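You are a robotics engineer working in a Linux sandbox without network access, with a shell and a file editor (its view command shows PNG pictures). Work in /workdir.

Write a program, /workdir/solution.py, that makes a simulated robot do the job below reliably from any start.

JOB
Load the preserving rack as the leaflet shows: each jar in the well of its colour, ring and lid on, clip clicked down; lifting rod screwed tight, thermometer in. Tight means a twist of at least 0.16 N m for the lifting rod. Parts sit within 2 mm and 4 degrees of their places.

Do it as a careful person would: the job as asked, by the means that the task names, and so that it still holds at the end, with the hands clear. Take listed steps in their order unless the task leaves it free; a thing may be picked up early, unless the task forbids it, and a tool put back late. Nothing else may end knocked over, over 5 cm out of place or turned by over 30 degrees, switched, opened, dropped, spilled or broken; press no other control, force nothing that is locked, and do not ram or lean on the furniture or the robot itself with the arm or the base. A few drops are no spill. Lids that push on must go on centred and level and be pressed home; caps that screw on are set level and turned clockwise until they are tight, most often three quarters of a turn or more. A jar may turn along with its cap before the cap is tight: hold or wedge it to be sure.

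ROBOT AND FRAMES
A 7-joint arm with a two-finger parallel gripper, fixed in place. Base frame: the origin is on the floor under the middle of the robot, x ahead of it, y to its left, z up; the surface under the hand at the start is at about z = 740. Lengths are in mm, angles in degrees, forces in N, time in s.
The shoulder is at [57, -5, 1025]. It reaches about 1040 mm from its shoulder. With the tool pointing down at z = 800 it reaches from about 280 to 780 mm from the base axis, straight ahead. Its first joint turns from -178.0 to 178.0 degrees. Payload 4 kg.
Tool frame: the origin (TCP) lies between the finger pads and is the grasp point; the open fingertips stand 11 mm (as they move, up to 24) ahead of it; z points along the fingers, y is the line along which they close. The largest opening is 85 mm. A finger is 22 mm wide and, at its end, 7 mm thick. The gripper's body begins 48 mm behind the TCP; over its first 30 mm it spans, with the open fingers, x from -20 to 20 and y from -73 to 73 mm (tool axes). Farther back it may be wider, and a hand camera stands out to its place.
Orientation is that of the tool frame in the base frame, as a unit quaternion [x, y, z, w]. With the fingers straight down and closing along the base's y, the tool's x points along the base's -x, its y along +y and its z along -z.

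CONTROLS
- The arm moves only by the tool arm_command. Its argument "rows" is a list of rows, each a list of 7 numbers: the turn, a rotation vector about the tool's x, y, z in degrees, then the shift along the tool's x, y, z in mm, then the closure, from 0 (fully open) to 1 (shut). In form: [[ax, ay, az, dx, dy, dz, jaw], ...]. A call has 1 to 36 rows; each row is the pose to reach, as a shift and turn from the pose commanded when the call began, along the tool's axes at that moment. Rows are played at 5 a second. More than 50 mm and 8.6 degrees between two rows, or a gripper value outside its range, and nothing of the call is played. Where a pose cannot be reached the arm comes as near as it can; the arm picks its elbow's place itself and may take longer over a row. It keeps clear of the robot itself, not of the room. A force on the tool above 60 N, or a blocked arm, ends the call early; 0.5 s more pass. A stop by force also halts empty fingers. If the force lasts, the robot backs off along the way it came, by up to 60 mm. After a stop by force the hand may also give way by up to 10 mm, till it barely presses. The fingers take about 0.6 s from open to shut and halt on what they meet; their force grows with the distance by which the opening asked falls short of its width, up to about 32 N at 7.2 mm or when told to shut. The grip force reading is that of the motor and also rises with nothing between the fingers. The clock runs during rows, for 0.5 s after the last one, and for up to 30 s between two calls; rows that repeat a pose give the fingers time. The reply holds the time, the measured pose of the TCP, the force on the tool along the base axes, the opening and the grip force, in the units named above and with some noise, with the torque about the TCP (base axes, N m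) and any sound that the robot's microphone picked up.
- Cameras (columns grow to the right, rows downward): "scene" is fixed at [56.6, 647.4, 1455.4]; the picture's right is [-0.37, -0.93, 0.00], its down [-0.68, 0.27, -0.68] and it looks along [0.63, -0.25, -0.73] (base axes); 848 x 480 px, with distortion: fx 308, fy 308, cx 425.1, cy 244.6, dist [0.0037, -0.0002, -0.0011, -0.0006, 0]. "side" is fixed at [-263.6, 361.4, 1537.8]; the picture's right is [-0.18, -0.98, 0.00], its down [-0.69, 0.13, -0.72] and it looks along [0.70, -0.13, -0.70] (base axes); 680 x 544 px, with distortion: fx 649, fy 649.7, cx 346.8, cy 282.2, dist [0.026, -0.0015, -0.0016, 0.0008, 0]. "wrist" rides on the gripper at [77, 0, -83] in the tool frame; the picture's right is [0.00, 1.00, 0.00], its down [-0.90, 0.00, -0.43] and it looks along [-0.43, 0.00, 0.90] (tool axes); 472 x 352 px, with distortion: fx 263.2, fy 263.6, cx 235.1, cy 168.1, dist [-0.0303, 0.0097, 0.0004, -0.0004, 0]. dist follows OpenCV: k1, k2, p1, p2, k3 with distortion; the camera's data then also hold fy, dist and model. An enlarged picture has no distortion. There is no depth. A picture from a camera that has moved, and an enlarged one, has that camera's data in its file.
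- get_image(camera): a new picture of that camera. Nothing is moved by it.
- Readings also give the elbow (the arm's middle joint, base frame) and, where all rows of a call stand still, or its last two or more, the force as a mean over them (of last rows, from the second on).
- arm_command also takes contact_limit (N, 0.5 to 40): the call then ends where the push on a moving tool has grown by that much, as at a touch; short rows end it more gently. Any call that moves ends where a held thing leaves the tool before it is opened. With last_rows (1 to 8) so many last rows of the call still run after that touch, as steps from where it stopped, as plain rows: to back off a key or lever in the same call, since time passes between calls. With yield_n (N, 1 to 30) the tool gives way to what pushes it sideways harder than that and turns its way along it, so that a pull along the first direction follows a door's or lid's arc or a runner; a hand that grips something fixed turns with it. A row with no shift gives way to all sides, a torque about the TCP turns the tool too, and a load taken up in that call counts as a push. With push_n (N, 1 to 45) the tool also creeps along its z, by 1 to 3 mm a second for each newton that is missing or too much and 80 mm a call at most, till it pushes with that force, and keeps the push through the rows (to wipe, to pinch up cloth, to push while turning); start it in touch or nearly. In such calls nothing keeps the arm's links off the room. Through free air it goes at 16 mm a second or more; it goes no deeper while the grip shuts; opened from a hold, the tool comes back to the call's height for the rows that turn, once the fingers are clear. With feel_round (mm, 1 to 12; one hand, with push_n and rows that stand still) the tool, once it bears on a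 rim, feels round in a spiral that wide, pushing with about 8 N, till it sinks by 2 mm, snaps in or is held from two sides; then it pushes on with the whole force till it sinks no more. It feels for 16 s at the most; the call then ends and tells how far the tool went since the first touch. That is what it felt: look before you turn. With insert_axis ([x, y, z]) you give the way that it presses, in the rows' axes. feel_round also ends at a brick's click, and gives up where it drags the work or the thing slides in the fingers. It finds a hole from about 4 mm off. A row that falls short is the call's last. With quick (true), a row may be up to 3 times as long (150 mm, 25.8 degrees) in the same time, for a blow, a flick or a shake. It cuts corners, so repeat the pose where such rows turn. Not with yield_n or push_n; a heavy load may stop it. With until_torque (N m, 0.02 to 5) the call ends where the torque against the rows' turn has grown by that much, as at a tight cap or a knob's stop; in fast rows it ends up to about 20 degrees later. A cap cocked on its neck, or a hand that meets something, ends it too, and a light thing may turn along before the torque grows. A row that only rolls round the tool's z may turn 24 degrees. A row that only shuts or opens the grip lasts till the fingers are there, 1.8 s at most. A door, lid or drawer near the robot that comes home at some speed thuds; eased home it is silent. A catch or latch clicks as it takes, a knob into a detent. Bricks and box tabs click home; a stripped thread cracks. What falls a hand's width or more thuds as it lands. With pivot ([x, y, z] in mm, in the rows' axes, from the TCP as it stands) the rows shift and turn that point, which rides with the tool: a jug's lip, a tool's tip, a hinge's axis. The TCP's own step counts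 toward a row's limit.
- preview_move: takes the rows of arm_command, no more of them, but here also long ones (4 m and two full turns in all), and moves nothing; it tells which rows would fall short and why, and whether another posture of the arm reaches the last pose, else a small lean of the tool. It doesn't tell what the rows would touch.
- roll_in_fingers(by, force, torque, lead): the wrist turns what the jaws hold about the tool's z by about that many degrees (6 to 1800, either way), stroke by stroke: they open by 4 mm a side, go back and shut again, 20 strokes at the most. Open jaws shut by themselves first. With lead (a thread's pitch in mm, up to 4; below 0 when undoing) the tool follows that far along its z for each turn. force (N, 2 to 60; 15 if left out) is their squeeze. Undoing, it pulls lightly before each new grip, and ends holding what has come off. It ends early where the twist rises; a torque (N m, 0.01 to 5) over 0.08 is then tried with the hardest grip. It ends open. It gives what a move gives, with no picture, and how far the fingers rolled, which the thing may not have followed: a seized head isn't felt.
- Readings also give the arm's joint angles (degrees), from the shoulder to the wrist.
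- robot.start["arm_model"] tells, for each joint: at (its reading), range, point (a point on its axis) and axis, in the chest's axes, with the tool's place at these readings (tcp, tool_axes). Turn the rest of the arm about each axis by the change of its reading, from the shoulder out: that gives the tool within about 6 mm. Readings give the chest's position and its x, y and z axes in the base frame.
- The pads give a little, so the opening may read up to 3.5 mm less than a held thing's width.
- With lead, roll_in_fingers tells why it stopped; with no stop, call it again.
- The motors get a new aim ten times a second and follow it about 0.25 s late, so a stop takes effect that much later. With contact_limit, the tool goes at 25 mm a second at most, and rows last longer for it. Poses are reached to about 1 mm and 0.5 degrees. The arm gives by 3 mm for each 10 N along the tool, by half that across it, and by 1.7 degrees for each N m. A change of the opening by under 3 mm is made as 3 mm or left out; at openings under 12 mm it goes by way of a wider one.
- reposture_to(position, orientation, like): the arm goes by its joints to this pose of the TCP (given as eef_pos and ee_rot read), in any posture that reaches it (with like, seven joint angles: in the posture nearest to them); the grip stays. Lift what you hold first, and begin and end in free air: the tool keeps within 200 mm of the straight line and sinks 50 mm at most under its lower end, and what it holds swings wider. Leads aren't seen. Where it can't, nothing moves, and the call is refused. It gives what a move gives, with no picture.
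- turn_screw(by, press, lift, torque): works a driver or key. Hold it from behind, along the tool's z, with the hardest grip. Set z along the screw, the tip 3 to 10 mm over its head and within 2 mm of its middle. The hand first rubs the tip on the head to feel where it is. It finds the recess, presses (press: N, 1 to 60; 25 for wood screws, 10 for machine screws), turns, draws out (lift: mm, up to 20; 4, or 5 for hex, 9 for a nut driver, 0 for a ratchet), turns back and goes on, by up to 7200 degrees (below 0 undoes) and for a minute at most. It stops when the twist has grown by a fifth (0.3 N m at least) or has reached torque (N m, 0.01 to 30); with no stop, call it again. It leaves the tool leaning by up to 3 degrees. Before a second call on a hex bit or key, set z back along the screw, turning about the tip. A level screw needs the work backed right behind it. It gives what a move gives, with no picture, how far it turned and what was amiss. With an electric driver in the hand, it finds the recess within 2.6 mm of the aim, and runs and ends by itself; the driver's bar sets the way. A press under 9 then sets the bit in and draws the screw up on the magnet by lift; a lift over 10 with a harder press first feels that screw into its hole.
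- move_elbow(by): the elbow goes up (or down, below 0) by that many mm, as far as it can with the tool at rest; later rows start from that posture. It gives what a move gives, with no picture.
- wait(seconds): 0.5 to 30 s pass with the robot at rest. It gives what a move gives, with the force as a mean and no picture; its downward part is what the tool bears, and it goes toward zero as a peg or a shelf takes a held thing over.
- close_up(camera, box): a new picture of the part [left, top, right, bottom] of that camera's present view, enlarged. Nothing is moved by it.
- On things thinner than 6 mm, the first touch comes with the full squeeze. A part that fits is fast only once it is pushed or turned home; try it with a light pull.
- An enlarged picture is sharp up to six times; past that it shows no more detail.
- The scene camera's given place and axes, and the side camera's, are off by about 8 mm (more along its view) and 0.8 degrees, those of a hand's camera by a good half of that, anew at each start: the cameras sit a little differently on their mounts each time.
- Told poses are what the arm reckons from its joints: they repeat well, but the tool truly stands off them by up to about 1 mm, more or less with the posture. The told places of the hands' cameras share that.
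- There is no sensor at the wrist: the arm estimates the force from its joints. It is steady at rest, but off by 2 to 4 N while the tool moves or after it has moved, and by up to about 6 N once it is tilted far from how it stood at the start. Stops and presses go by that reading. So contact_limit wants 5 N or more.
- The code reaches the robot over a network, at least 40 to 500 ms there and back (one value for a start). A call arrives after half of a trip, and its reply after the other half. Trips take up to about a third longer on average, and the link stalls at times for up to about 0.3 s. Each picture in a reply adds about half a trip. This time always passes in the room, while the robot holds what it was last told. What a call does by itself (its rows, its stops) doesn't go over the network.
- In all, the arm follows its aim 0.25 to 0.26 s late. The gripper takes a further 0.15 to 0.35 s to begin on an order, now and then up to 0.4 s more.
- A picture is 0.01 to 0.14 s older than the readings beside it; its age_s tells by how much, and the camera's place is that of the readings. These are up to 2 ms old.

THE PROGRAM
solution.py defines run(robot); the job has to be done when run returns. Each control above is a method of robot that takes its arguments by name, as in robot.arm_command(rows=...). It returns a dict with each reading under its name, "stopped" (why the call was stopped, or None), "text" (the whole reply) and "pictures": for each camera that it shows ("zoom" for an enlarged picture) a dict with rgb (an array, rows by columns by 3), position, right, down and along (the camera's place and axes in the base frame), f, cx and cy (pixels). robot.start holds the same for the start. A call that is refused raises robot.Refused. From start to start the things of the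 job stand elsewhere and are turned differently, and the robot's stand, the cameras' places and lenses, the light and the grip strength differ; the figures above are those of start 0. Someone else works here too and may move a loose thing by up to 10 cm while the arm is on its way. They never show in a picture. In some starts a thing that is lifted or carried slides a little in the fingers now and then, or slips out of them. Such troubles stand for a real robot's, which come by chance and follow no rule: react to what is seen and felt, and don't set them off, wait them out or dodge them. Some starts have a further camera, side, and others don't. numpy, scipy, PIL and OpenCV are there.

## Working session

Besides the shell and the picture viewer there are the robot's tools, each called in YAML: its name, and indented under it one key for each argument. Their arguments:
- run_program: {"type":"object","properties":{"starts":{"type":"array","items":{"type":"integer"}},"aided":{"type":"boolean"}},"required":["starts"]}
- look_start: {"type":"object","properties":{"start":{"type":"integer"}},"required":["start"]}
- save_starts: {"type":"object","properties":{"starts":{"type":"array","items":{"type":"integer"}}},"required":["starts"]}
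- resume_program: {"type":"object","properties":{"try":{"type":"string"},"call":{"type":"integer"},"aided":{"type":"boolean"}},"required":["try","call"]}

Start 0 reads:
time_s: 0.0
eef_pos: [466.7, 71.8, 1038.8]
ee_rot: [0.0, 1.0, 0.0, 0.0]
force: [0.0, 0.0, 0.0]
moment: [0.0, 0.0, 0.0]
width: 85.2
gripper_force: 0.0
joint angles: [-31.4, 26.4, -62.5, 88.7, 23.7, 79.3, 146.9]
elbow: [211.1, -102.0, 1404.2]
chest position: [-0.1, -0.0, 1024.9]
chest axes: [[1.0, 0.0, 0.0], [0.0, 1.0, 0.0], [0.0, 0.0, 1.0]]
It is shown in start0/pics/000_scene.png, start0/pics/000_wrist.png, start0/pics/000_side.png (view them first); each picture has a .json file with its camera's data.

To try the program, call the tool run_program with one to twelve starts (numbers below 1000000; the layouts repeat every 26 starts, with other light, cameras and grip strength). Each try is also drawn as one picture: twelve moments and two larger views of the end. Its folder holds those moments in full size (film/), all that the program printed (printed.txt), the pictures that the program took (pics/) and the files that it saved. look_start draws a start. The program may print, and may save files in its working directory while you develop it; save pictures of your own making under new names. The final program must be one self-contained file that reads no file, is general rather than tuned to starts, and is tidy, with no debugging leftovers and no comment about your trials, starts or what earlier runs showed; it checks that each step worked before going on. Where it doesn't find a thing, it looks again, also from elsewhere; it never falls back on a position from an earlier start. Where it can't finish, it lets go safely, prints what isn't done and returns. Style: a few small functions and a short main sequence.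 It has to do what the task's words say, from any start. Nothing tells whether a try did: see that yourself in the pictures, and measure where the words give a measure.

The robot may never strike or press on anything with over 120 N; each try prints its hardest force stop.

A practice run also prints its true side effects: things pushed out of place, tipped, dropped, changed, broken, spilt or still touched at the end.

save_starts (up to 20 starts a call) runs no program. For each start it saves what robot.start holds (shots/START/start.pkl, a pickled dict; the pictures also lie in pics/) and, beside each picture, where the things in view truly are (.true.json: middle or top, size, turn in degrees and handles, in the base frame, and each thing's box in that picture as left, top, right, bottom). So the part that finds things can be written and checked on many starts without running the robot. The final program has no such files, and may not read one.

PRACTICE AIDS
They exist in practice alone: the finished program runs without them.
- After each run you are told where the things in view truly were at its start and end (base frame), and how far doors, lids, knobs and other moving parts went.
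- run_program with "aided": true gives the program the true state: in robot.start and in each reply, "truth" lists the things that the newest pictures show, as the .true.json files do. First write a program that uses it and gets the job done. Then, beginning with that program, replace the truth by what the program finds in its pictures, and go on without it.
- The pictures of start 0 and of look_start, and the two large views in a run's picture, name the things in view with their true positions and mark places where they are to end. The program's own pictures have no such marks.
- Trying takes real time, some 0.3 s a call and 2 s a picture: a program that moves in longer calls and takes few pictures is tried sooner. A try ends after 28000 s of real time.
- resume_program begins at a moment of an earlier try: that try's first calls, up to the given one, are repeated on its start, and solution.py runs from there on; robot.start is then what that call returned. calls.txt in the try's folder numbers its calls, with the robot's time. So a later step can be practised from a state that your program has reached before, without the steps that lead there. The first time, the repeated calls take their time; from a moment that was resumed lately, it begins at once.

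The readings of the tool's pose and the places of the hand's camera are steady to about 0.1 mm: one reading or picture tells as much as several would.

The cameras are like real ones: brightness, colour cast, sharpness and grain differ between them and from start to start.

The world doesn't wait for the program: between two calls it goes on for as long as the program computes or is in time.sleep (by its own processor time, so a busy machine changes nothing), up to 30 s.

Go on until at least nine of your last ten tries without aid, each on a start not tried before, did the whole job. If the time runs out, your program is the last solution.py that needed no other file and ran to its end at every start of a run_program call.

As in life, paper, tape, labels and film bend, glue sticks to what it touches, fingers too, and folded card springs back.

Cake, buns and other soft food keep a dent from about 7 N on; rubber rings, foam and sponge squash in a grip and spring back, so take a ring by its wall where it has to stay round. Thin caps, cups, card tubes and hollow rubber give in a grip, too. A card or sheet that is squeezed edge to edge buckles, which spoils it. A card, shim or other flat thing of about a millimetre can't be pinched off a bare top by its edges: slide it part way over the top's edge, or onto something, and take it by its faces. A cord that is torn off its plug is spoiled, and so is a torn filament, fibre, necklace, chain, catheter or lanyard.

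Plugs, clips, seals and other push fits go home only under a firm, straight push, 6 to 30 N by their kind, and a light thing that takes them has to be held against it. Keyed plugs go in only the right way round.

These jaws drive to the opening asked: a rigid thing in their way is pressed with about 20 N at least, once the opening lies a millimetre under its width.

```bash
cd /workdir; ls -laR . | head -50; cat start0/pics/*.json; nproc; free -g; python3 -V; pip list 2>/dev/null
```

```text
.:
total 16
drwxr-xr-x  4 agent agent 4096 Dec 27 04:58 .
drwxr-xr-x 22 root  root  4096 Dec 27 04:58 ..
drwxr-xr-x  2 agent agent 4096 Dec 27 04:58 pics
drwxr-xr-x  3 agent agent 4096 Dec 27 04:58 start0

./pics:
total 8
drwxr-xr-x 2 agent agent 4096 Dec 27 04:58 .
drwxr-xr-x 4 agent agent 4096 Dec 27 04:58 ..

./start0:
total 12
drwxr-xr-x 3 agent agent 4096 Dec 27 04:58 .
drwxr-xr-x 4 agent agent 4096 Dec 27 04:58 ..
drwxr-xr-x 2 agent agent 4096 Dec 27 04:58 pics

./start0/pics:
total 1332
drwxr-xr-x 2 agent agent   4096 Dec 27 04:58 .
drwxr-xr-x 3 agent agent   4096 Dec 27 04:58 ..
-rw-r--r-- 1 agent agent    275 Jan  1  1970 000_scene.json
-rw-r--r-- 1 agent agent 529133 Jan  1  1970 000_scene.png
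-rw-r--r-- 1 agent agent    275 Jan  1  1970 000_side.json
-rw-r--r-- 1 agent agent 544944 Jan  1  1970 000_side.png
-rw-r--r-- 1 agent agent    272 Jan  1  1970 000_wrist.json
-rw-r--r-- 1 agent agent 261787 Jan  1  1970 000_wrist.png
{"position": [56.6, 647.4, 1455.4], "right": [-0.3687, -0.9295, 0.0], "down": [-0.6808, 0.2701, -0.6808], "along": [0.6329, -0.251, -0.7324], "f": 308.0, "cx": 425.1, "cy": 244.6, "fy": 308.0, "dist": [0.0037, -0.0002, -0.0011, -0.0006, 0], "model": "radial", "age_s": 0.095}{"position": [-263.6, 361.4, 1537.8], "right": [-0.1806, -0.9836, 0.0], "down": [-0.6869, 0.1261, -0.7158], "along": [0.704, -0.1293, -0.6983], "f": 649.0, "cx": 346.8, "cy": 282.2, "fy": 649.7, "dist": [0.026, -0.0015, -0.0016, 0.0008, 0], "model": "radial", "age_s": 0.081}{"position": [390.2, 71.3, 1121.3], "right": [0.0009, 1.0, -0.0018], "down": [0.9025, -0.0001, 0.4308], "along": [0.4308, -0.002, -0.9025], "f": 263.2, "cx": 235.1, "cy": 168.1, "fy": 263.6, "dist": [-0.0303, 0.0097, 0.0004, -0.0004, 0], "model": "radial", "age_s": 0.036}2
               total        used        free      shared  buff/cache   available
Mem:               3           0           3           0           0           3
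Swap:              0           0           0
Python 3.13.15
```

View /workdir/start0/pics/000_scene.png

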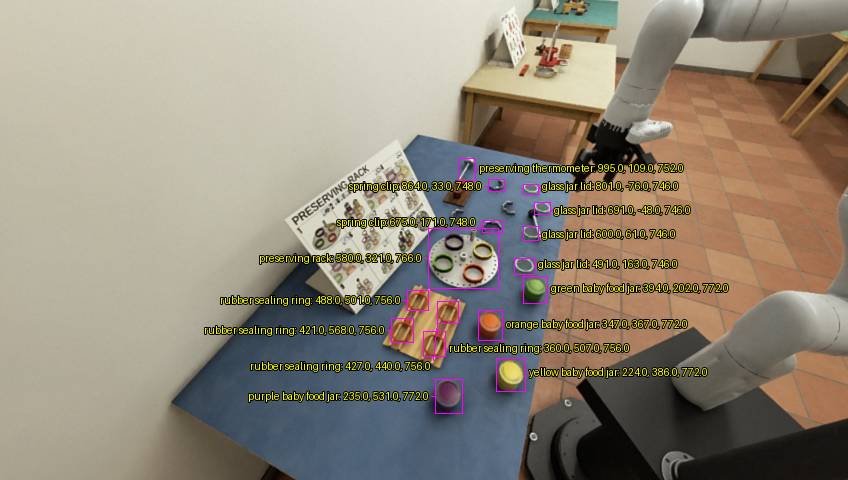

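View /workdir/start0/pics/000_wrist.png

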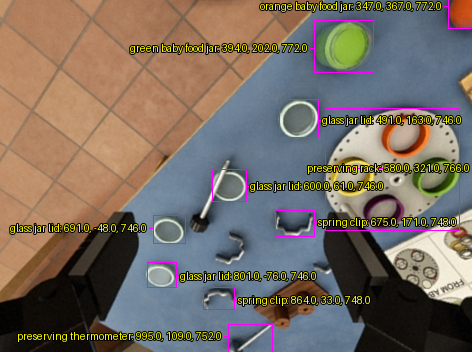

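View /workdir/start0/pics/000_side.png

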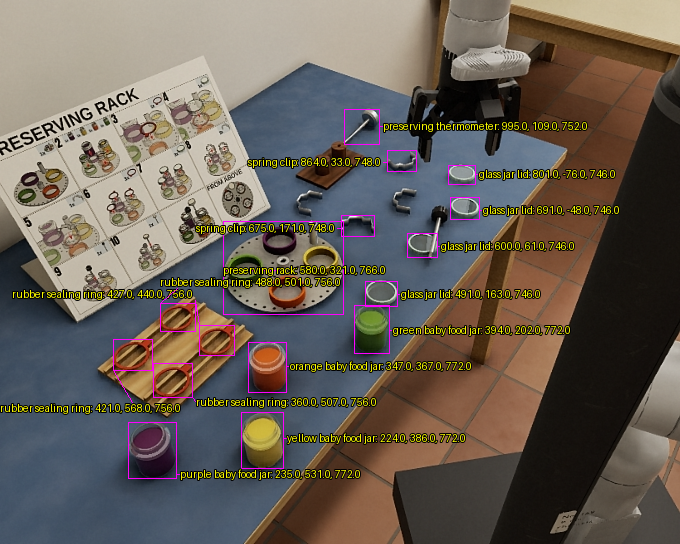

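save_starts:
  starts: [0,1,2,3,4,5,6,7,8,9,10,11,12]

```text
shots/0: start.pkl, pics/000_scene.true.json, pics/000_wrist.true.json, pics/000_side.true.json
shots/1: start.pkl, pics/000_scene.true.json, pics/000_wrist.true.json, pics/000_side.true.json
shots/2: start.pkl, pics/000_scene.true.json, pics/000_wrist.true.json, pics/000_side.true.json
shots/3: start.pkl, pics/000_scene.true.json, pics/000_wrist.true.json, pics/000_side.true.json
shots/4: start.pkl, pics/000_scene.true.json, pics/000_wrist.true.json, pics/000_side.true.json
shots/5: start.pkl, pics/000_scene.true.json, pics/000_wrist.true.json, pics/000_side.true.json
shots/6: start.pkl, pics/000_scene.true.json, pics/000_wrist.true.json, pics/000_side.true.json
shots/7: start.pkl, pics/000_scene.true.json, pics/000_wrist.true.json, pics/000_side.true.json
shots/8: start.pkl, pics/000_scene.true.json, pics/000_wrist.true.json, pics/000_side.true.json
shots/9: start.pkl, pics/000_scene.true.json, pics/000_wrist.true.json, pics/000_side.true.json
shots/10: start.pkl, pics/000_scene.true.json, pics/000_wrist.true.json, pics/000_side.true.json
shots/11: start.pkl, pics/000_scene.true.json, pics/000_wrist.true.json, pics/000_side.true.json
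shots/12: start.pkl, pics/000_scene.true.json, pics/000_wrist.true.json, pics/000_side.true.json
```

```bash
cd /workdir; ls -R shots | head -40; cat shots/0/pics/*side.true.json; python3 -c "
import pickle
d=pickle.load(open('shots/0/start.pkl','rb'))
for k,v in d.items():
    if k!='pictures': print(k, v)
for k,v in d['pictures'].items(): print(k, {a:(b if a!='rgb' else b.shape) for a,b in v.items()})
"; python3 -c "import cv2, scipy, numpy; print(cv2.__version__, scipy.__version__, numpy.__version__)"
```

```text
shots:
0
1
10
11
12
2
3
4
5
6
7
8
9

shots/0:
pics
start.pkl

shots/0/pics:
000_scene.json
000_scene.png
000_scene.true.json
000_side.json
000_side.png
000_side.true.json
000_wrist.json
000_wrist.png
000_wrist.true.json

shots/1:
pics
start.pkl

shots/1/pics:
000_scene.json
000_scene.png
000_scene.true.json
000_side.json
000_side.png
{"time_s": 0.0, "things": [{"name": "preserving rack", "centre": [580.0, 321.0, 766.0], "size": [210.0, 210.0, 52.0], "yaw": -135.0, "tilt": 0, "foot_top_z": [740.0, 792.0], "box": [223, 221, 343, 314]}, {"name": "green baby food jar", "centre": [394.0, 202.0, 772.0], "size": [54.0, 54.0, 64.0], "yaw": -27.0, "tilt": 0, "foot_top_z": [740.0, 804.0], "box": [354, 305, 389, 353]}, {"name": "rubber sealing ring", "centre": [360.0, 507.0, 756.0], "size": [53.0, 63.0, 2.0], "yaw": 45.0, "tilt": 0, "foot_top_z": [755.0, 757.0], "box": [153, 363, 192, 397]}, {"name": "glass jar lid", "centre": [801.0, -76.0, 746.0], "size": [54.0, 54.0, 12.0], "yaw": -119.0, "tilt": 0, "foot_top_z": [740.0, 752.0], "box": [448, 165, 475, 184]}, {"name": "orange baby food jar", "centre": [347.0, 367.0, 772.0], "size": [54.0, 54.0, 64.0], "yaw": -107.0, "tilt": 0, "foot_top_z": [740.0, 804.0], "box": [248, 342, 286, 392]}, {"name": "rubber sealing ring",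 "centre": [427.0, 440.0, 756.0], "size": [53.0, 63.0, 2.0], "yaw": 45.0, "tilt": 0, "foot_top_z": [755.0, 757.0], "box": [199, 325, 234, 355]}, {"name": "glass jar lid", "centre": [491.0, 163.0, 746.0], "size": [54.0, 54.0, 12.0], "yaw": 41.0, "tilt": 0, "foot_top_z": [740.0, 752.0], "box": [365, 281, 397, 306]}, {"name": "yellow baby food jar", "centre": [224.0, 386.0, 772.0], "size": [54.0, 54.0, 64.0], "yaw": -76.0, "tilt": 0, "foot_top_z": [740.0, 804.0], "box": [241, 412, 283, 468]}, {"name": "rubber sealing ring", "centre": [421.0, 568.0, 756.0], "size": [53.0, 63.0, 2.0], "yaw": 45.0, "tilt": 0, "foot_top_z": [755.0, 757.0], "box": [113, 339, 152, 370]}, {"name": "glass jar lid", "centre": [600.0, 61.0, 746.0], "size": [54.0, 54.0, 12.0], "yaw": 22.0, "tilt": 0, "foot_top_z": [740.0, 752.0], "box": [407, 233, 437, 257]}, {"name": "purple baby food jar", "centre": [235.0, 531.0, 772.0], "size": [54.0, 54.0, 64.0], "yaw": 174.0, "tilt": 0, "foot_top_z": [740.0, 804.0], "box": [128, 422, 176, 478]}, {"name": "rubber sealing ring", "centre": [488.0, 501.0, 756.0], "size": [53.0, 63.0, 2.0], "yaw": 45.0, "tilt": 0, "foot_top_z": [755.0, 757.0], "box": [160, 303, 195, 331]}, {"name": "glass jar lid", "centre": [691.0, -48.0, 746.0], "size": [54.0, 54.0, 12.0], "yaw": -134.0, "tilt": 0, "foot_top_z": [740.0, 752.0], "box": [450, 197, 479, 219]}, {"name": "preserving thermometer", "centre": [995.0, 109.0, 752.0], "size": [42.0, 42.0, 113.0], "yaw": 42.0, "tilt": 80, "foot_top_z": [721.0, 783.0], "box": [344, 109, 379, 144]}, {"name": "spring clip", "centre": [864.0, 33.0, 748.0], "size": [62.0, 16.0, 38.0], "yaw": -69.0, "tilt": 90, "foot_top_z": [740.0, 756.0], "box": [387, 150, 416, 171]}, {"name": "spring clip", "centre": [675.0, 171.0, 748.0], "size": [62.0, 16.0, 38.0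], "yaw": 86.0, "tilt": 90, "foot_top_z": [740.0, 756.0], "box": [341, 215, 374, 236]}]}stopped None
text time_s: 0.0
eef_pos: [466.7, 71.8, 1038.8]
ee_rot: [0.0, 1.0, 0.0, 0.0]
force: [0.0, 0.0, 0.0]
moment: [0.0, 0.0, 0.0]
width: 85.2
gripper_force: 0.0
joint angles: [-31.4, 26.4, -62.5, 88.7, 23.7, 79.3, 146.9]
elbow: [211.1, -102.0, 1404.2]
chest position: [-0.1, -0.0, 1024.9]
chest axes: [[1.0, 0.0, 0.0], [0.0, 1.0, 0.0], [0.0, 0.0, 1.0]]
time_s 0.0
eef_pos [466.7, 71.8, 1038.8]
ee_rot [0.0, 1.0, 0.0, 0.0]
force [0.0, 0.0, 0.0]
moment [0.0, 0.0, 0.0]
width 85.2
gripper_force 0.0
joint angles [-31.4, 26.4, -62.5, 88.7, 23.7, 79.3, 146.9]
elbow [211.1, -102.0, 1404.2]
chest position [-0.1, -0.0, 1024.9]
chest axes [[1.0, 0.0, 0.0], [0.0, 1.0, 0.0], [0.0, 0.0, 1.0]]
arm_model {'at': [-31.42, 26.39, -62.5, 88.74, 23.67, 79.3, 146.89], 'range': [[-175.0, 175.0], [-126.0, 126.0], [-175.0, 175.0], [2.0, 145.0], [-175.0, 175.0], [-117.0, 117.0], [-175.0, 175.0]], 'point': [[60.0, 0.0, -128.4], [57.2, -4.6, 0.0], [133.7, -58.8, 188.5], [210.7, -102.4, 379.4], [379.5, 14.5, 343.3], [466.7, 71.5, 323.6], [466.6, 71.6, 156.2]], 'axis': [[0.0, 0.0, 1.0], [0.5213, 0.8534, 0.0], [-0.3793, 0.2317, -0.8958], [-0.4374, 0.8083, 0.3942], [-0.8235, -0.5361, 0.1855], [-0.5456, 0.838, -0.0003], [-0.0003, 0.0002, 1.0]], 'slides': [False, False, False, False, False, False, False], 'tcp': [466.7, 71.6, 14.1], 'tool_axes': [[-1.0, 0.0007, -0.0003], [0.0007, 1.0, -0.0002], [0.0003, -0.0002, -1.0]]}
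scene {'position': array([  56.6,  647.4, 1455.4]), 'right': array([-0.3687, -0.9295,  0.    ]), 'down': array([-0.6808,  0.2701, -0.6808]), 'along': array([ 0.6329, -0.251 , -0.7324]), 'f': 308.0, 'cx': 425.1, 'cy': 244.6, 'fy': 308.0, 'dist': array([ 0.0037, -0.0002, -0.0011, -0.0006,  0.    ]), 'model': 'radial', 'age_s': 0.095, 'rgb': (480, 848, 3)}
wrist {'position': array([ 390.2,   71.3, 1121.3]), 'right': array([ 9.0e-04,  1.0e+00, -1.8e-03]), 'down': array([ 9.025e-01, -1.000e-04,  4.308e-01]), 'along': array([ 0.4308, -0.002 , -0.9025]), 'f': 263.2, 'cx': 235.1, 'cy': 168.1, 'fy': 263.6, 'dist': array([-0.0303,  0.0097,  0.0004, -0.0004,  0.    ]), 'model': 'radial', 'age_s': 0.036, 'rgb': (352, 472, 3)}
side {'position': array([-263.6,  361.4, 1537.8]), 'right': array([-0.1806, -0.9836,  0.    ]), 'down': array([-0.6869,  0.1261, -0.7158]), 'along': array([ 0.704 , -0.1293, -0.6983]), 'f': 649.0, 'cx': 346.8, 'cy': 282.2, 'fy': 649.7, 'dist': array([ 0.026 , -0.0015, -0.0016,  0.0008,  0.    ]), 'model': 'radial', 'age_s': 0.081, 'rgb': (544, 680, 3)}
4.12.0 1.16.1 2.3.5
```

save_starts:
  starts: [13,14,15,16,17,18,19,20,21,22,23,24,25]

```text
shots/13: start.pkl, pics/000_scene.true.json, pics/000_wrist.true.json, pics/000_side.true.json
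shots/14: start.pkl, pics/000_scene.true.json, pics/000_wrist.true.json, pics/000_side.true.json
shots/15: start.pkl, pics/000_scene.true.json, pics/000_wrist.true.json, pics/000_side.true.json
shots/16: start.pkl, pics/000_scene.true.json, pics/000_wrist.true.json, pics/000_side.true.json
shots/17: start.pkl, pics/000_scene.true.json, pics/000_wrist.true.json, pics/000_side.true.json
shots/18: start.pkl, pics/000_scene.true.json, pics/000_wrist.true.json, pics/000_side.true.json
shots/19: start.pkl, pics/000_scene.true.json, pics/000_wrist.true.json, pics/000_side.true.json
shots/20: start.pkl, pics/000_scene.true.json, pics/000_wrist.true.json, pics/000_side.true.json
shots/21: start.pkl, pics/000_scene.true.json, pics/000_wrist.true.json, pics/000_side.true.json
shots/22: start.pkl, pics/000_scene.true.json, pics/000_wrist.true.json, pics/000_side.true.json
shots/23: start.pkl, pics/000_scene.true.json, pics/000_wrist.true.json, pics/000_side.true.json
shots/24: start.pkl, pics/000_scene.true.json, pics/000_wrist.true.json, pics/000_side.true.json
shots/25: start.pkl, pics/000_scene.true.json, pics/000_wrist.true.json, pics/000_side.true.json
```

```bash
cd /workdir; mkdir -p tmp; cat > mont.py <<'E'
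import sys, cv2, numpy as np
def mont(files, out, cols, scale=1.0):
    ims=[cv2.imread(f) if isinstance(f,str) else f for f in files]
    ims=[i for i in ims if i is not None]
    ims=[cv2.resize(i,None,fx=scale,fy=scale,interpolation=cv2.INTER_AREA if scale<1 else cv2.INTER_CUBIC) for i in ims]
    h=max(i.shape[0] for i in ims); w=max(i.shape[1] for i in ims)
    rows=(len(ims)+cols-1)//cols
    M=np.zeros((rows*h,cols*w,3),np.uint8)
    for k,i in enumerate(ims):
        M[(k//cols)*h:(k//cols)*h+i.shape[0],(k%cols)*w:(k%cols)*w+i.shape[1]]=i
    cv2.imwrite(out,M)
if __name__=='__main__':
    mont(sys.argv[4:],sys.argv[1],int(sys.argv[2]),float(sys.argv[3]))
E
python3 mont.py tmp/m.png 3 0.75 shots/{1,2,3,4,5,6,7,8,9}/pics/000_scene.png
python3 - <<'E'
import pickle,json,glob
for s in range(26):
    try: d=pickle.load(open(f'shots/{s}/start.pkl','rb'))
    except: continue
    T={}
    for f in glob.glob(f'shots/{s}/pics/*.true.json'):
        for t in json.load(open(f))['things']:
            T[(t['name'],tuple(t['centre']))]=t
    print(s,d['eef_pos'],d['ee_rot'],list(d['pictures']),len(T))
    if s<3:
        for k in sorted(T): print('   ',{a:b for a,b in T[k].items() if a!='box'})
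E
```

```text
0 [466.7, 71.8, 1038.8] [0.0, 1.0, 0.0, 0.0] ['scene', 'wrist', 'side'] 16
    {'name': 'glass jar lid', 'centre': [491.0, 163.0, 746.0], 'size': [54.0, 54.0, 12.0], 'yaw': 41.0, 'tilt': 0, 'foot_top_z': [740.0, 752.0]}
    {'name': 'glass jar lid', 'centre': [600.0, 61.0, 746.0], 'size': [54.0, 54.0, 12.0], 'yaw': 22.0, 'tilt': 0, 'foot_top_z': [740.0, 752.0]}
    {'name': 'glass jar lid', 'centre': [691.0, -48.0, 746.0], 'size': [54.0, 54.0, 12.0], 'yaw': -134.0, 'tilt': 0, 'foot_top_z': [740.0, 752.0]}
    {'name': 'glass jar lid', 'centre': [801.0, -76.0, 746.0], 'size': [54.0, 54.0, 12.0], 'yaw': -119.0, 'tilt': 0, 'foot_top_z': [740.0, 752.0]}
    {'name': 'green baby food jar', 'centre': [394.0, 202.0, 772.0], 'size': [54.0, 54.0, 64.0], 'yaw': -27.0, 'tilt': 0, 'foot_top_z': [740.0, 804.0]}
    {'name': 'orange baby food jar', 'centre': [347.0, 367.0, 772.0], 'size': [54.0, 54.0, 64.0], 'yaw': -107.0, 'tilt': 0, 'foot_top_z': [740.0, 804.0]}
    {'name': 'preserving rack', 'centre': [580.0, 321.0, 766.0], 'size': [210.0, 210.0, 52.0], 'yaw': -135.0, 'tilt': 0, 'foot_top_z': [740.0, 792.0]}
    {'name': 'preserving thermometer', 'centre': [995.0, 109.0, 752.0], 'size': [42.0, 42.0, 113.0], 'yaw': 42.0, 'tilt': 80, 'foot_top_z': [721.0, 783.0]}
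    {'name': 'purple baby food jar', 'centre': [235.0, 531.0, 772.0], 'size': [54.0, 54.0, 64.0], 'yaw': 174.0, 'tilt': 0, 'foot_top_z': [740.0, 804.0]}
    {'name': 'rubber sealing ring', 'centre': [360.0, 507.0, 756.0], 'size': [53.0, 63.0, 2.0], 'yaw': 45.0, 'tilt': 0, 'foot_top_z': [755.0, 757.0]}
    {'name': 'rubber sealing ring', 'centre': [421.0, 568.0, 756.0], 'size': [53.0, 63.0, 2.0], 'yaw': 45.0, 'tilt': 0, 'foot_top_z': [755.0, 757.0]}
    {'name': 'rubber sealing ring', 'centre': [427.0, 440.0, 756.0], 'size': [53.0, 63.0, 2.0], 'yaw': 45.0, 'tilt': 0, 'foot_top_z': [755.0, 757.0]}
    {'name': 'rubber sealing ring', 'centre': [488.0, 501.0, 756.0], 'size': [53.0, 63.0, 2.0], 'yaw': 45.0, 'tilt': 0, 'foot_top_z': [755.0, 757.0]}
    {'name': 'spring clip', 'centre': [675.0, 171.0, 748.0], 'size': [62.0, 16.0, 38.0], 'yaw': 86.0, 'tilt': 90, 'foot_top_z': [740.0, 756.0]}
    {'name': 'spring clip', 'centre': [864.0, 33.0, 748.0], 'size': [62.0, 16.0, 38.0], 'yaw': -69.0, 'tilt': 90, 'foot_top_z': [740.0, 756.0]}
    {'name': 'yellow baby food jar', 'centre': [224.0, 386.0, 772.0], 'size': [54.0, 54.0, 64.0], 'yaw': -76.0, 'tilt': 0, 'foot_top_z': [740.0, 804.0]}
1 [420.2, -86.2, 1086.8] [0.0, 1.0, 0.0, 0.0] ['scene', 'wrist', 'side'] 16
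    {'name': 'glass jar lid', 'centre': [419.0, -178.0, 746.0], 'size': [54.0, 54.0, 12.0], 'yaw': -49.0, 'tilt': 0, 'foot_top_z': [740.0, 752.0]}
    {'name': 'glass jar lid', 'centre': [479.0, -84.0, 746.0], 'size': [54.0, 54.0, 12.0], 'yaw': -90.0, 'tilt': 0, 'foot_top_z': [740.0, 752.0]}
    {'name': 'glass jar lid', 'centre': [513.0, -268.0, 746.0], 'size': [54.0, 54.0, 12.0], 'yaw': -103.0, 'tilt': 0, 'foot_top_z': [740.0, 752.0]}
    {'name': 'glass jar lid', 'centre': [643.0, -411.0, 746.0], 'size': [54.0, 54.0, 12.0], 'yaw': -28.0, 'tilt': 0, 'foot_top_z': [740.0, 752.0]}
    {'name': 'green baby food jar', 'centre': [467.0, 353.0, 772.0], 'size': [54.0, 54.0, 64.0], 'yaw': 9.0, 'tilt': 0, 'foot_top_z': [740.0, 804.0]}
    {'name': 'orange baby food jar', 'centre': [427.0, 222.0, 772.0], 'size': [54.0, 54.0, 64.0], 'yaw': 8.0, 'tilt': 0, 'foot_top_z': [740.0, 804.0]}
    {'name': 'preserving rack', 'centre': [580.0, 70.0, 766.0], 'size': [210.0, 210.0, 52.0], 'yaw': 178.0, 'tilt': 0, 'foot_top_z': [740.0, 792.0]}
    {'name': 'preserving thermometer', 'centre': [641.0, -118.0, 752.0], 'size': [42.0, 42.0, 113.0], 'yaw': -140.0, 'tilt': 80, 'foot_top_z': [721.0, 783.0]}
    {'name': 'purple baby food jar', 'centre': [393.0, -88.0, 772.0], 'size': [54.0, 54.0, 64.0], 'yaw': 156.0, 'tilt': 0, 'foot_top_z': [740.0, 804.0]}
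    {'name': 'rubber sealing ring', 'centre': [568.0, 353.0, 756.0], 'size': [53.0, 63.0, 2.0], 'yaw': 12.0, 'tilt': 0, 'foot_top_z': [755.0, 757.0]}
    {'name': 'rubber sealing ring', 'centre': [588.0, 260.0, 756.0], 'size': [53.0, 63.0, 2.0], 'yaw': 12.0, 'tilt': 0, 'foot_top_z': [755.0, 757.0]}
    {'name': 'rubber sealing ring', 'centre': [652.0, 371.0, 756.0], 'size': [53.0, 63.0, 2.0], 'yaw': 12.0, 'tilt': 0, 'foot_top_z': [755.0, 757.0]}
    {'name': 'rubber sealing ring', 'centre': [672.0, 279.0, 756.0], 'size': [53.0, 63.0, 2.0], 'yaw': 12.0, 'tilt': 0, 'foot_top_z': [755.0, 757.0]}
    {'name': 'spring clip', 'centre': [386.0, 108.0, 748.0], 'size': [62.0, 16.0, 38.0], 'yaw': -62.0, 'tilt': 90, 'foot_top_z': [740.0, 756.0]}
    {'name': 'spring clip', 'centre': [719.0, -116.0, 748.0], 'size': [62.0, 16.0, 38.0], 'yaw': 92.0, 'tilt': 90, 'foot_top_z': [740.0, 756.0]}
    {'name': 'yellow baby food jar', 'centre': [346.0, 356.0, 772.0], 'size': [54.0, 54.0, 64.0], 'yaw': -59.0, 'tilt': 0, 'foot_top_z': [740.0, 804.0]}
2 [391.0, 345.7, 1015.7] [0.0, 1.0, 0.0, 0.0] ['scene', 'wrist', 'side'] 16
    {'name': 'glass jar lid', 'centre': [400.0, 113.0, 746.0], 'size': [54.0, 54.0, 12.0], 'yaw': -110.0, 'tilt': 0, 'foot_top_z': [740.0, 752.0]}
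    {'name': 'glass jar lid', 'centre': [568.0, 109.0, 746.0], 'size': [54.0, 54.0, 12.0], 'yaw': -146.0, 'tilt': 0, 'foot_top_z': [740.0, 752.0]}
    {'name': 'glass jar lid', 'centre': [621.0, 48.0, 746.0], 'size': [54.0, 54.0, 12.0], 'yaw': 45.0, 'tilt': 0, 'foot_top_z': [740.0, 752.0]}
    {'name': 'glass jar lid', 'centre': [710.0, 104.0, 746.0], 'size': [54.0, 54.0, 12.0], 'yaw': -72.0, 'tilt': 0, 'foot_top_z': [740.0, 752.0]}
    {'name': 'green baby food jar', 'centre': [301.0, 217.0, 772.0], 'size': [54.0, 54.0, 64.0], 'yaw': 169.0, 'tilt': 0, 'foot_top_z': [740.0, 804.0]}
    {'name': 'orange baby food jar', 'centre': [176.0, 388.0, 772.0], 'size': [54.0, 54.0, 64.0], 'yaw': -86.0, 'tilt': 0, 'foot_top_z': [740.0, 804.0]}
    {'name': 'preserving rack', 'centre': [481.0, 263.0, 766.0], 'size': [210.0, 210.0, 52.0], 'yaw': -46.0, 'tilt': 0, 'foot_top_z': [740.0, 792.0]}
    {'name': 'preserving thermometer', 'centre': [781.0, 25.0, 752.0], 'size': [42.0, 42.0, 113.0], 'yaw': 155.0, 'tilt': 80, 'foot_top_z': [721.0, 783.0]}
    {'name': 'purple baby food jar', 'centre': [253.0, 318.0, 772.0], 'size': [54.0, 54.0, 64.0], 'yaw': -134.0, 'tilt': 0, 'foot_top_z': [740.0, 804.0]}
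    {'name': 'rubber sealing ring', 'centre': [327.0, 526.0, 756.0], 'size': [53.0, 63.0, 2.0], 'yaw': 27.0, 'tilt': 0, 'foot_top_z': [755.0, 757.0]}
    {'name': 'rubber sealing ring', 'centre': [369.0, 441.0, 756.0], 'size': [53.0, 63.0, 2.0], 'yaw': 27.0, 'tilt': 0, 'foot_top_z': [755.0, 757.0]}
    {'name': 'rubber sealing ring', 'centre': [404.0, 565.0, 756.0], 'size': [53.0, 63.0, 2.0], 'yaw': 27.0, 'tilt': 0, 'foot_top_z': [755.0, 757.0]}
    {'name': 'rubber sealing ring', 'centre': [446.0, 480.0, 756.0], 'size': [53.0, 63.0, 2.0], 'yaw': 27.0, 'tilt': 0, 'foot_top_z': [755.0, 757.0]}
    {'name': 'spring clip', 'centre': [676.0, -24.0, 748.0], 'size': [62.0, 16.0, 38.0], 'yaw': -105.0, 'tilt': 90, 'foot_top_z': [740.0, 756.0]}
    {'name': 'spring clip', 'centre': [880.0, 287.0, 748.0], 'size': [62.0, 16.0, 38.0], 'yaw': -52.0, 'tilt': 90, 'foot_top_z': [740.0, 756.0]}
    {'name': 'yellow baby food jar', 'centre': [215.0, 592.0, 772.0], 'size': [54.0, 54.0, 64.0], 'yaw': 10.0, 'tilt': 0, 'foot_top_z': [740.0, 804.0]}
3 [458.2, 38.9, 1030.9] [0.0, 1.0, 0.0, 0.0] ['scene', 'wrist', 'side'] 16
4 [532.9, -106.6, 1021.0] [0.0, 1.0, 0.0, 0.001] ['scene', 'wrist', 'side'] 16
5 [453.2, 70.6, 1050.5] [0.0, 1.0, 0.0, 0.001] ['scene', 'wrist', 'side'] 16
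6 [543.2, 13.5, 989.5] [0.0, 1.0, 0.0, 0.0] ['scene', 'wrist', 'side'] 16
7 [543.0, -95.7, 986.3] [0.0, 1.0, 0.0, 0.0] ['scene', 'wrist', 'side'] 16
8 [504.4, 203.1, 984.2] [-0.001, 1.0, 0.0, 0.001] ['scene', 'wrist', 'side'] 16
9 [445.9, -111.8, 1068.3] [-0.001, 1.0, 0.0, 0.0] ['scene', 'wrist', 'side'] 16
10 [486.5, -242.3, 1022.2] [0.0, 1.0, -0.001, 0.0] ['scene', 'wrist', 'side'] 16
11 [344.1, 309.0, 984.9] [0.0, 1.0, 0.001, 0.0] ['scene', 'wrist', 'side'] 16
12 [457.5, -49.5, 1061.5] [0.003, 1.0, 0.001, 0.001] ['scene', 'wrist', 'side'] 16
13 [266.7, 374.6, 1068.7] [0.0, 1.0, 0.001, 0.0] ['scene', 'wrist', 'side'] 16
14 [188.5, 419.5, 1054.3] [0.0, 1.0, 0.0, 0.0] ['scene', 'wrist', 'side'] 16
15 [65.3, 454.9, 1042.2] [0.0, 1.0, 0.0, 0.0] ['scene', 'wrist', 'side'] 16
16 [191.4, 468.0, 987.2] [0.0, 1.0, 0.0, 0.0] ['scene', 'wrist', 'side'] 16
17 [511.0, -184.7, 1015.5] [-0.001, 1.0, 0.0, 0.001] ['scene', 'wrist', 'side'] 16
18 [445.6, 113.0, 1029.4] [0.0, 1.0, 0.0, 0.0] ['scene', 'wrist', 'side'] 16
19 [485.0, -2.8, 1041.6] [0.0, 1.0, 0.0, 0.001] ['scene', 'wrist', 'side'] 16
20 [501.5, -209.9, 997.4] [0.0, 1.0, -0.001, 0.001] ['scene', 'wrist', 'side'] 16
21 [423.4, 179.5, 1051.3] [-0.001, 1.0, 0.0, 0.0] ['scene', 'wrist', 'side'] 16
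22 [184.3, -455.9, 992.9] [0.0, 1.0, -0.001, 0.0] ['scene', 'wrist', 'side'] 16
23 [178.3, 411.2, 1076.9] [0.0, 1.0, 0.0, 0.0] ['scene', 'wrist', 'side'] 16
24 [340.2, 309.2, 1014.5] [0.0, 1.0, 0.0, 0.0] ['scene', 'wrist', 'side'] 16
25 [456.1, 53.2, 1077.1] [-0.001, 1.0, 0.0, -0.001] ['scene', 'wrist', 'side'] 16
```

View /workdir/tmp/m.png

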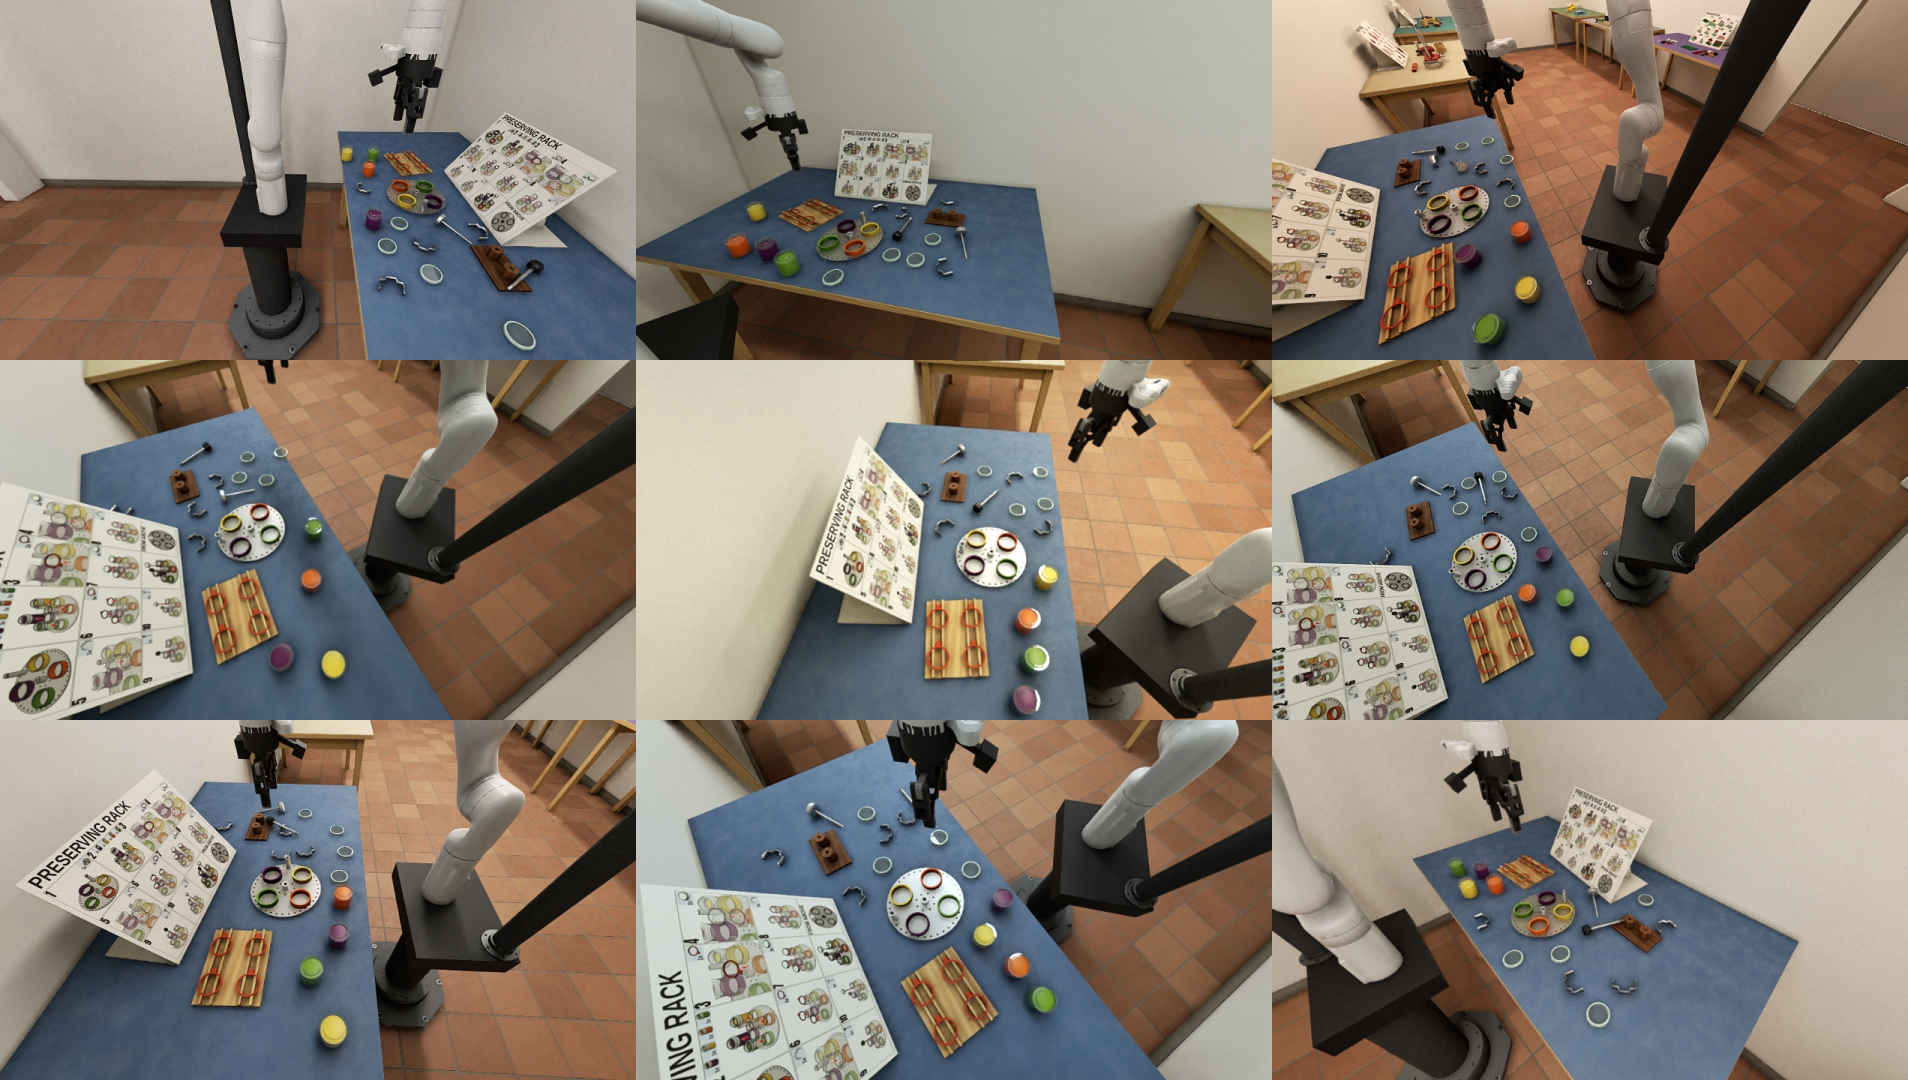

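```bash
cd /workdir; cat > solution.py <<'E'
import numpy as np
def run(robot):
    print(robot.start.get('truth'))
    for box in ([0,50,280,330],[0,100,130,230],[100,70,230,200],[0,200,140,330],[130,150,270,290],[215,205,355,325],[280,95,400,200],[370,140,490,270],[280,170,390,250],[90,290,260,420],[230,290,410,480]):
        r=robot.close_up(camera='side',box=box)
        print(r['text'], {k:(v if k!='rgb' else v.shape) for k,v in r['pictures']['zoom'].items()})
E
```

```text
(no output)
```

run_program:
  starts: [0]
  aided: true

```text
start 0: the program ran to its end; ended at 2 s after 11 calls; force stops 0; side effects: none; picture: runs/003_start0/film.png
truly, at the start (base frame, mm): preserving rack middle [580.0, 321.0, 766.0], turned -135.0 degrees; green baby food jar middle [394.0, 202.0, 772.0], turned -27.0 degrees; rubber sealing ring middle [360.0, 507.0, 756.0], turned 45.0 degrees; glass jar lid middle [801.0, -76.0, 746.0], turned -119.0 degrees; orange baby food jar middle [347.0, 367.0, 772.0], turned -107.0 degrees; rubber sealing ring middle [427.0, 440.0, 756.0], turned 45.0 degrees; glass jar lid middle [491.0, 163.0, 746.0], turned 41.0 degrees; yellow baby food jar middle [224.0, 386.0, 772.0], turned -76.0 degrees; rubber sealing ring middle [421.0, 568.0, 756.0], turned 45.0 degrees; glass jar lid middle [600.0, 61.0, 746.0], turned 22.0 degrees; purple baby food jar middle [235.0, 531.0, 772.0], turned 174.0 degrees; rubber sealing ring middle [488.0, 501.0, 756.0], turned 45.0 degrees; glass jar lid middle [691.0, -48.0, 746.0], turned -134.0 degrees; preserving thermometer middle [995.0, 109.0, 752.0], turned 42.0 degrees; spring clip middle [864.0, 33.0, 748.0], turned -69.0 degrees; spring clip middle [675.0, 171.0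, 748.0], turned 86.0 degrees
truly, at the end (base frame, mm): preserving rack middle [580.0, 321.0, 766.0], turned -135.0 degrees; green baby food jar middle [394.0, 202.0, 772.0], turned -27.0 degrees; rubber sealing ring middle [360.0, 507.0, 756.0], turned 45.0 degrees; glass jar lid middle [801.0, -76.0, 746.0], turned -119.0 degrees; orange baby food jar middle [347.0, 367.0, 772.0], turned -107.0 degrees; rubber sealing ring middle [427.0, 440.0, 756.0], turned 45.0 degrees; glass jar lid middle [491.0, 163.0, 746.0], turned 41.0 degrees; yellow baby food jar middle [224.0, 386.0, 772.0], turned -76.0 degrees; rubber sealing ring middle [421.0, 568.0, 756.0], turned 45.0 degrees; glass jar lid middle [600.0, 61.0, 746.0], turned 22.0 degrees; purple baby food jar middle [235.0, 531.0, 772.0], turned 174.0 degrees; rubber sealing ring middle [488.0, 501.0, 756.0], turned 45.0 degrees; glass jar lid middle [691.0, -48.0, 746.0], turned -134.0 degrees; preserving thermometer middle [995.0, 109.0, 752.0], turned 42.0 degrees; spring clip middle [864.0, 33.0, 748.0], turned -69.0 degrees; spring clip middle [675.0, 171.0, 748.0], turned 86.0 degrees
': 2736.0, 'cx': 1103.5, 'cy': 889.2, 'age_s': 0.076, 'rgb': (545, 680, 3)}
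4.21 times; it has an f, cx and cy of its own {'position': array([-263.6,  361.4, 1537.8]), 'right': array([-0.1806, -0.9836,  0.    ]), 'down': array([-0.6869,  0.1261, -0.7158]), 'along': array([ 0.704 , -0.1293, -0.6983]), 'f': 2732.6, 'cx': 1477.2, 'cy': 344.2, 'age_s': 0.103, 'rgb': (545, 680, 3)}
3.91 times; it has an f, cx and cy of its own {'position': array([-263.6,  361.4, 1537.8]), 'right': array([-0.1806, -0.9836,  0.    ]), 'down': array([-0.6869,  0.1261, -0.7158]), 'along': array([ 0.704 , -0.1293, -0.6983]), 'f': 2534.9, 'cx': 912.4, 'cy': 514.5, 'age_s': 0.083, 'rgb': (545, 680, 3)}
4.55 times; it has an f, cx and cy of its own {'position': array([-263.6,  361.4, 1537.8]), 'right': array([-0.1806, -0.9836,  0.    ]), 'down': array([-0.6869,  0.1261, -0.7158]), 'along': array([ 0.704 , -0.1293, -0.6983]), 'f': 2953.3, 'cx': 621.0, 'cy': 350.5, 'age_s': 0.043, 'rgb': (545, 680, 3)}
5.23 times; it has an f, cx and cy of its own {'position': array([-263.6,  361.4, 1537.8]), 'right': array([-0.1806, -0.9836,  0.    ]), 'down': array([-0.6869,  0.1261, -0.7158]), 'along': array([ 0.704 , -0.1293, -0.6983]), 'f': 3391.3, 'cx': 375.6, 'cy': 973.7, 'age_s': 0.08, 'rgb': (545, 680, 3)}
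4.21 times; it has an f, cx and cy of its own {'position': array([-263.6,  361.4, 1537.8]), 'right': array([-0.1806, -0.9836,  0.    ]), 'down': array([-0.6869,  0.1261, -0.7158]), 'along': array([ 0.704 , -0.1293, -0.6983]), 'f': 2729.1, 'cx': -9.2, 'cy': 596.0, 'age_s': 0.041, 'rgb': (545, 680, 3)}
6.18 times; it has an f, cx and cy of its own {'position': array([-263.6,  361.4, 1537.8]), 'right': array([-0.1806, -0.9836,  0.    ]), 'down': array([-0.6869,  0.1261, -0.7158]), 'along': array([ 0.704 , -0.1293, -0.6983]), 'f': 4012.8, 'cx': 412.8, 'cy': 717.7, 'age_s': 0.088, 'rgb': (545, 680, 3)}
4.02 times; it has an f, cx and cy of its own {'position': array([-263.6,  361.4, 1537.8]), 'right': array([-0.1806, -0.9836,  0.    ]), 'down': array([-0.6869,  0.1261, -0.7158]), 'along': array([ 0.704 , -0.1293, -0.6983]), 'f': 2607.8, 'cx': 1028.7, 'cy': -19.6, 'age_s': 0.058, 'rgb': (545, 680, 3)}
2.87 times; it has an f, cx and cy of its own {'position': array([-263.6,  361.4, 1537.8]), 'right': array([-0.1806, -0.9836,  0.    ]), 'down': array([-0.6869,  0.1261, -0.7158]), 'along': array([ 0.704 , -0.1293, -0.6983]), 'f': 1865.8, 'cx': 417.0, 'cy': -22.5, 'age_s': 0.095, 'rgb': (545, 680, 3)}
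```

```bash
cd /workdir; ls -R runs/003_start0; ls runs; cat runs/003_start0/calls.txt; python3 mont.py tmp/m.png 3 1 runs/003_start0/pics/00[1-6]_zoom.png;  python3 mont.py tmp/m2.png 3 1 runs/003_start0/pics/00[7-9]_zoom.png runs/003_start0/pics/01*_zoom.png
```

```text
runs/003_start0:
calls.txt
film
film.png
pics
printed.txt
solution.py

runs/003_start0/film:
00_0s.png
01_0s.png
02_0s.png
03_0s.png
04_0s.png
05_0s.png
06_2s.png
07_2s.png
08_2s.png
09_2s.png
10_2s.png
11_2s.png

runs/003_start0/pics:
000_scene.json
000_scene.png
000_side.json
000_side.png
000_wrist.json
000_wrist.png
001_zoom.json
001_zoom.png
002_zoom.json
002_zoom.png
003_zoom.json
003_zoom.png
004_zoom.json
004_zoom.png
005_zoom.json
005_zoom.png
006_zoom.json
006_zoom.png
007_zoom.json
007_zoom.png
008_zoom.json
008_zoom.png
009_zoom.json
009_zoom.png
010_zoom.json
010_zoom.png
011_zoom.json
011_zoom.png
003_start0
1 0.1 s close_up
2 0.3 s close_up
3 0.5 s close_up
4 0.6 s close_up
5 0.8 s close_up
6 1.0 s close_up
7 1.1 s close_up
8 1.3 s close_up
9 1.5 s close_up
10 1.6 s close_up
11 1.8 s close_up
```

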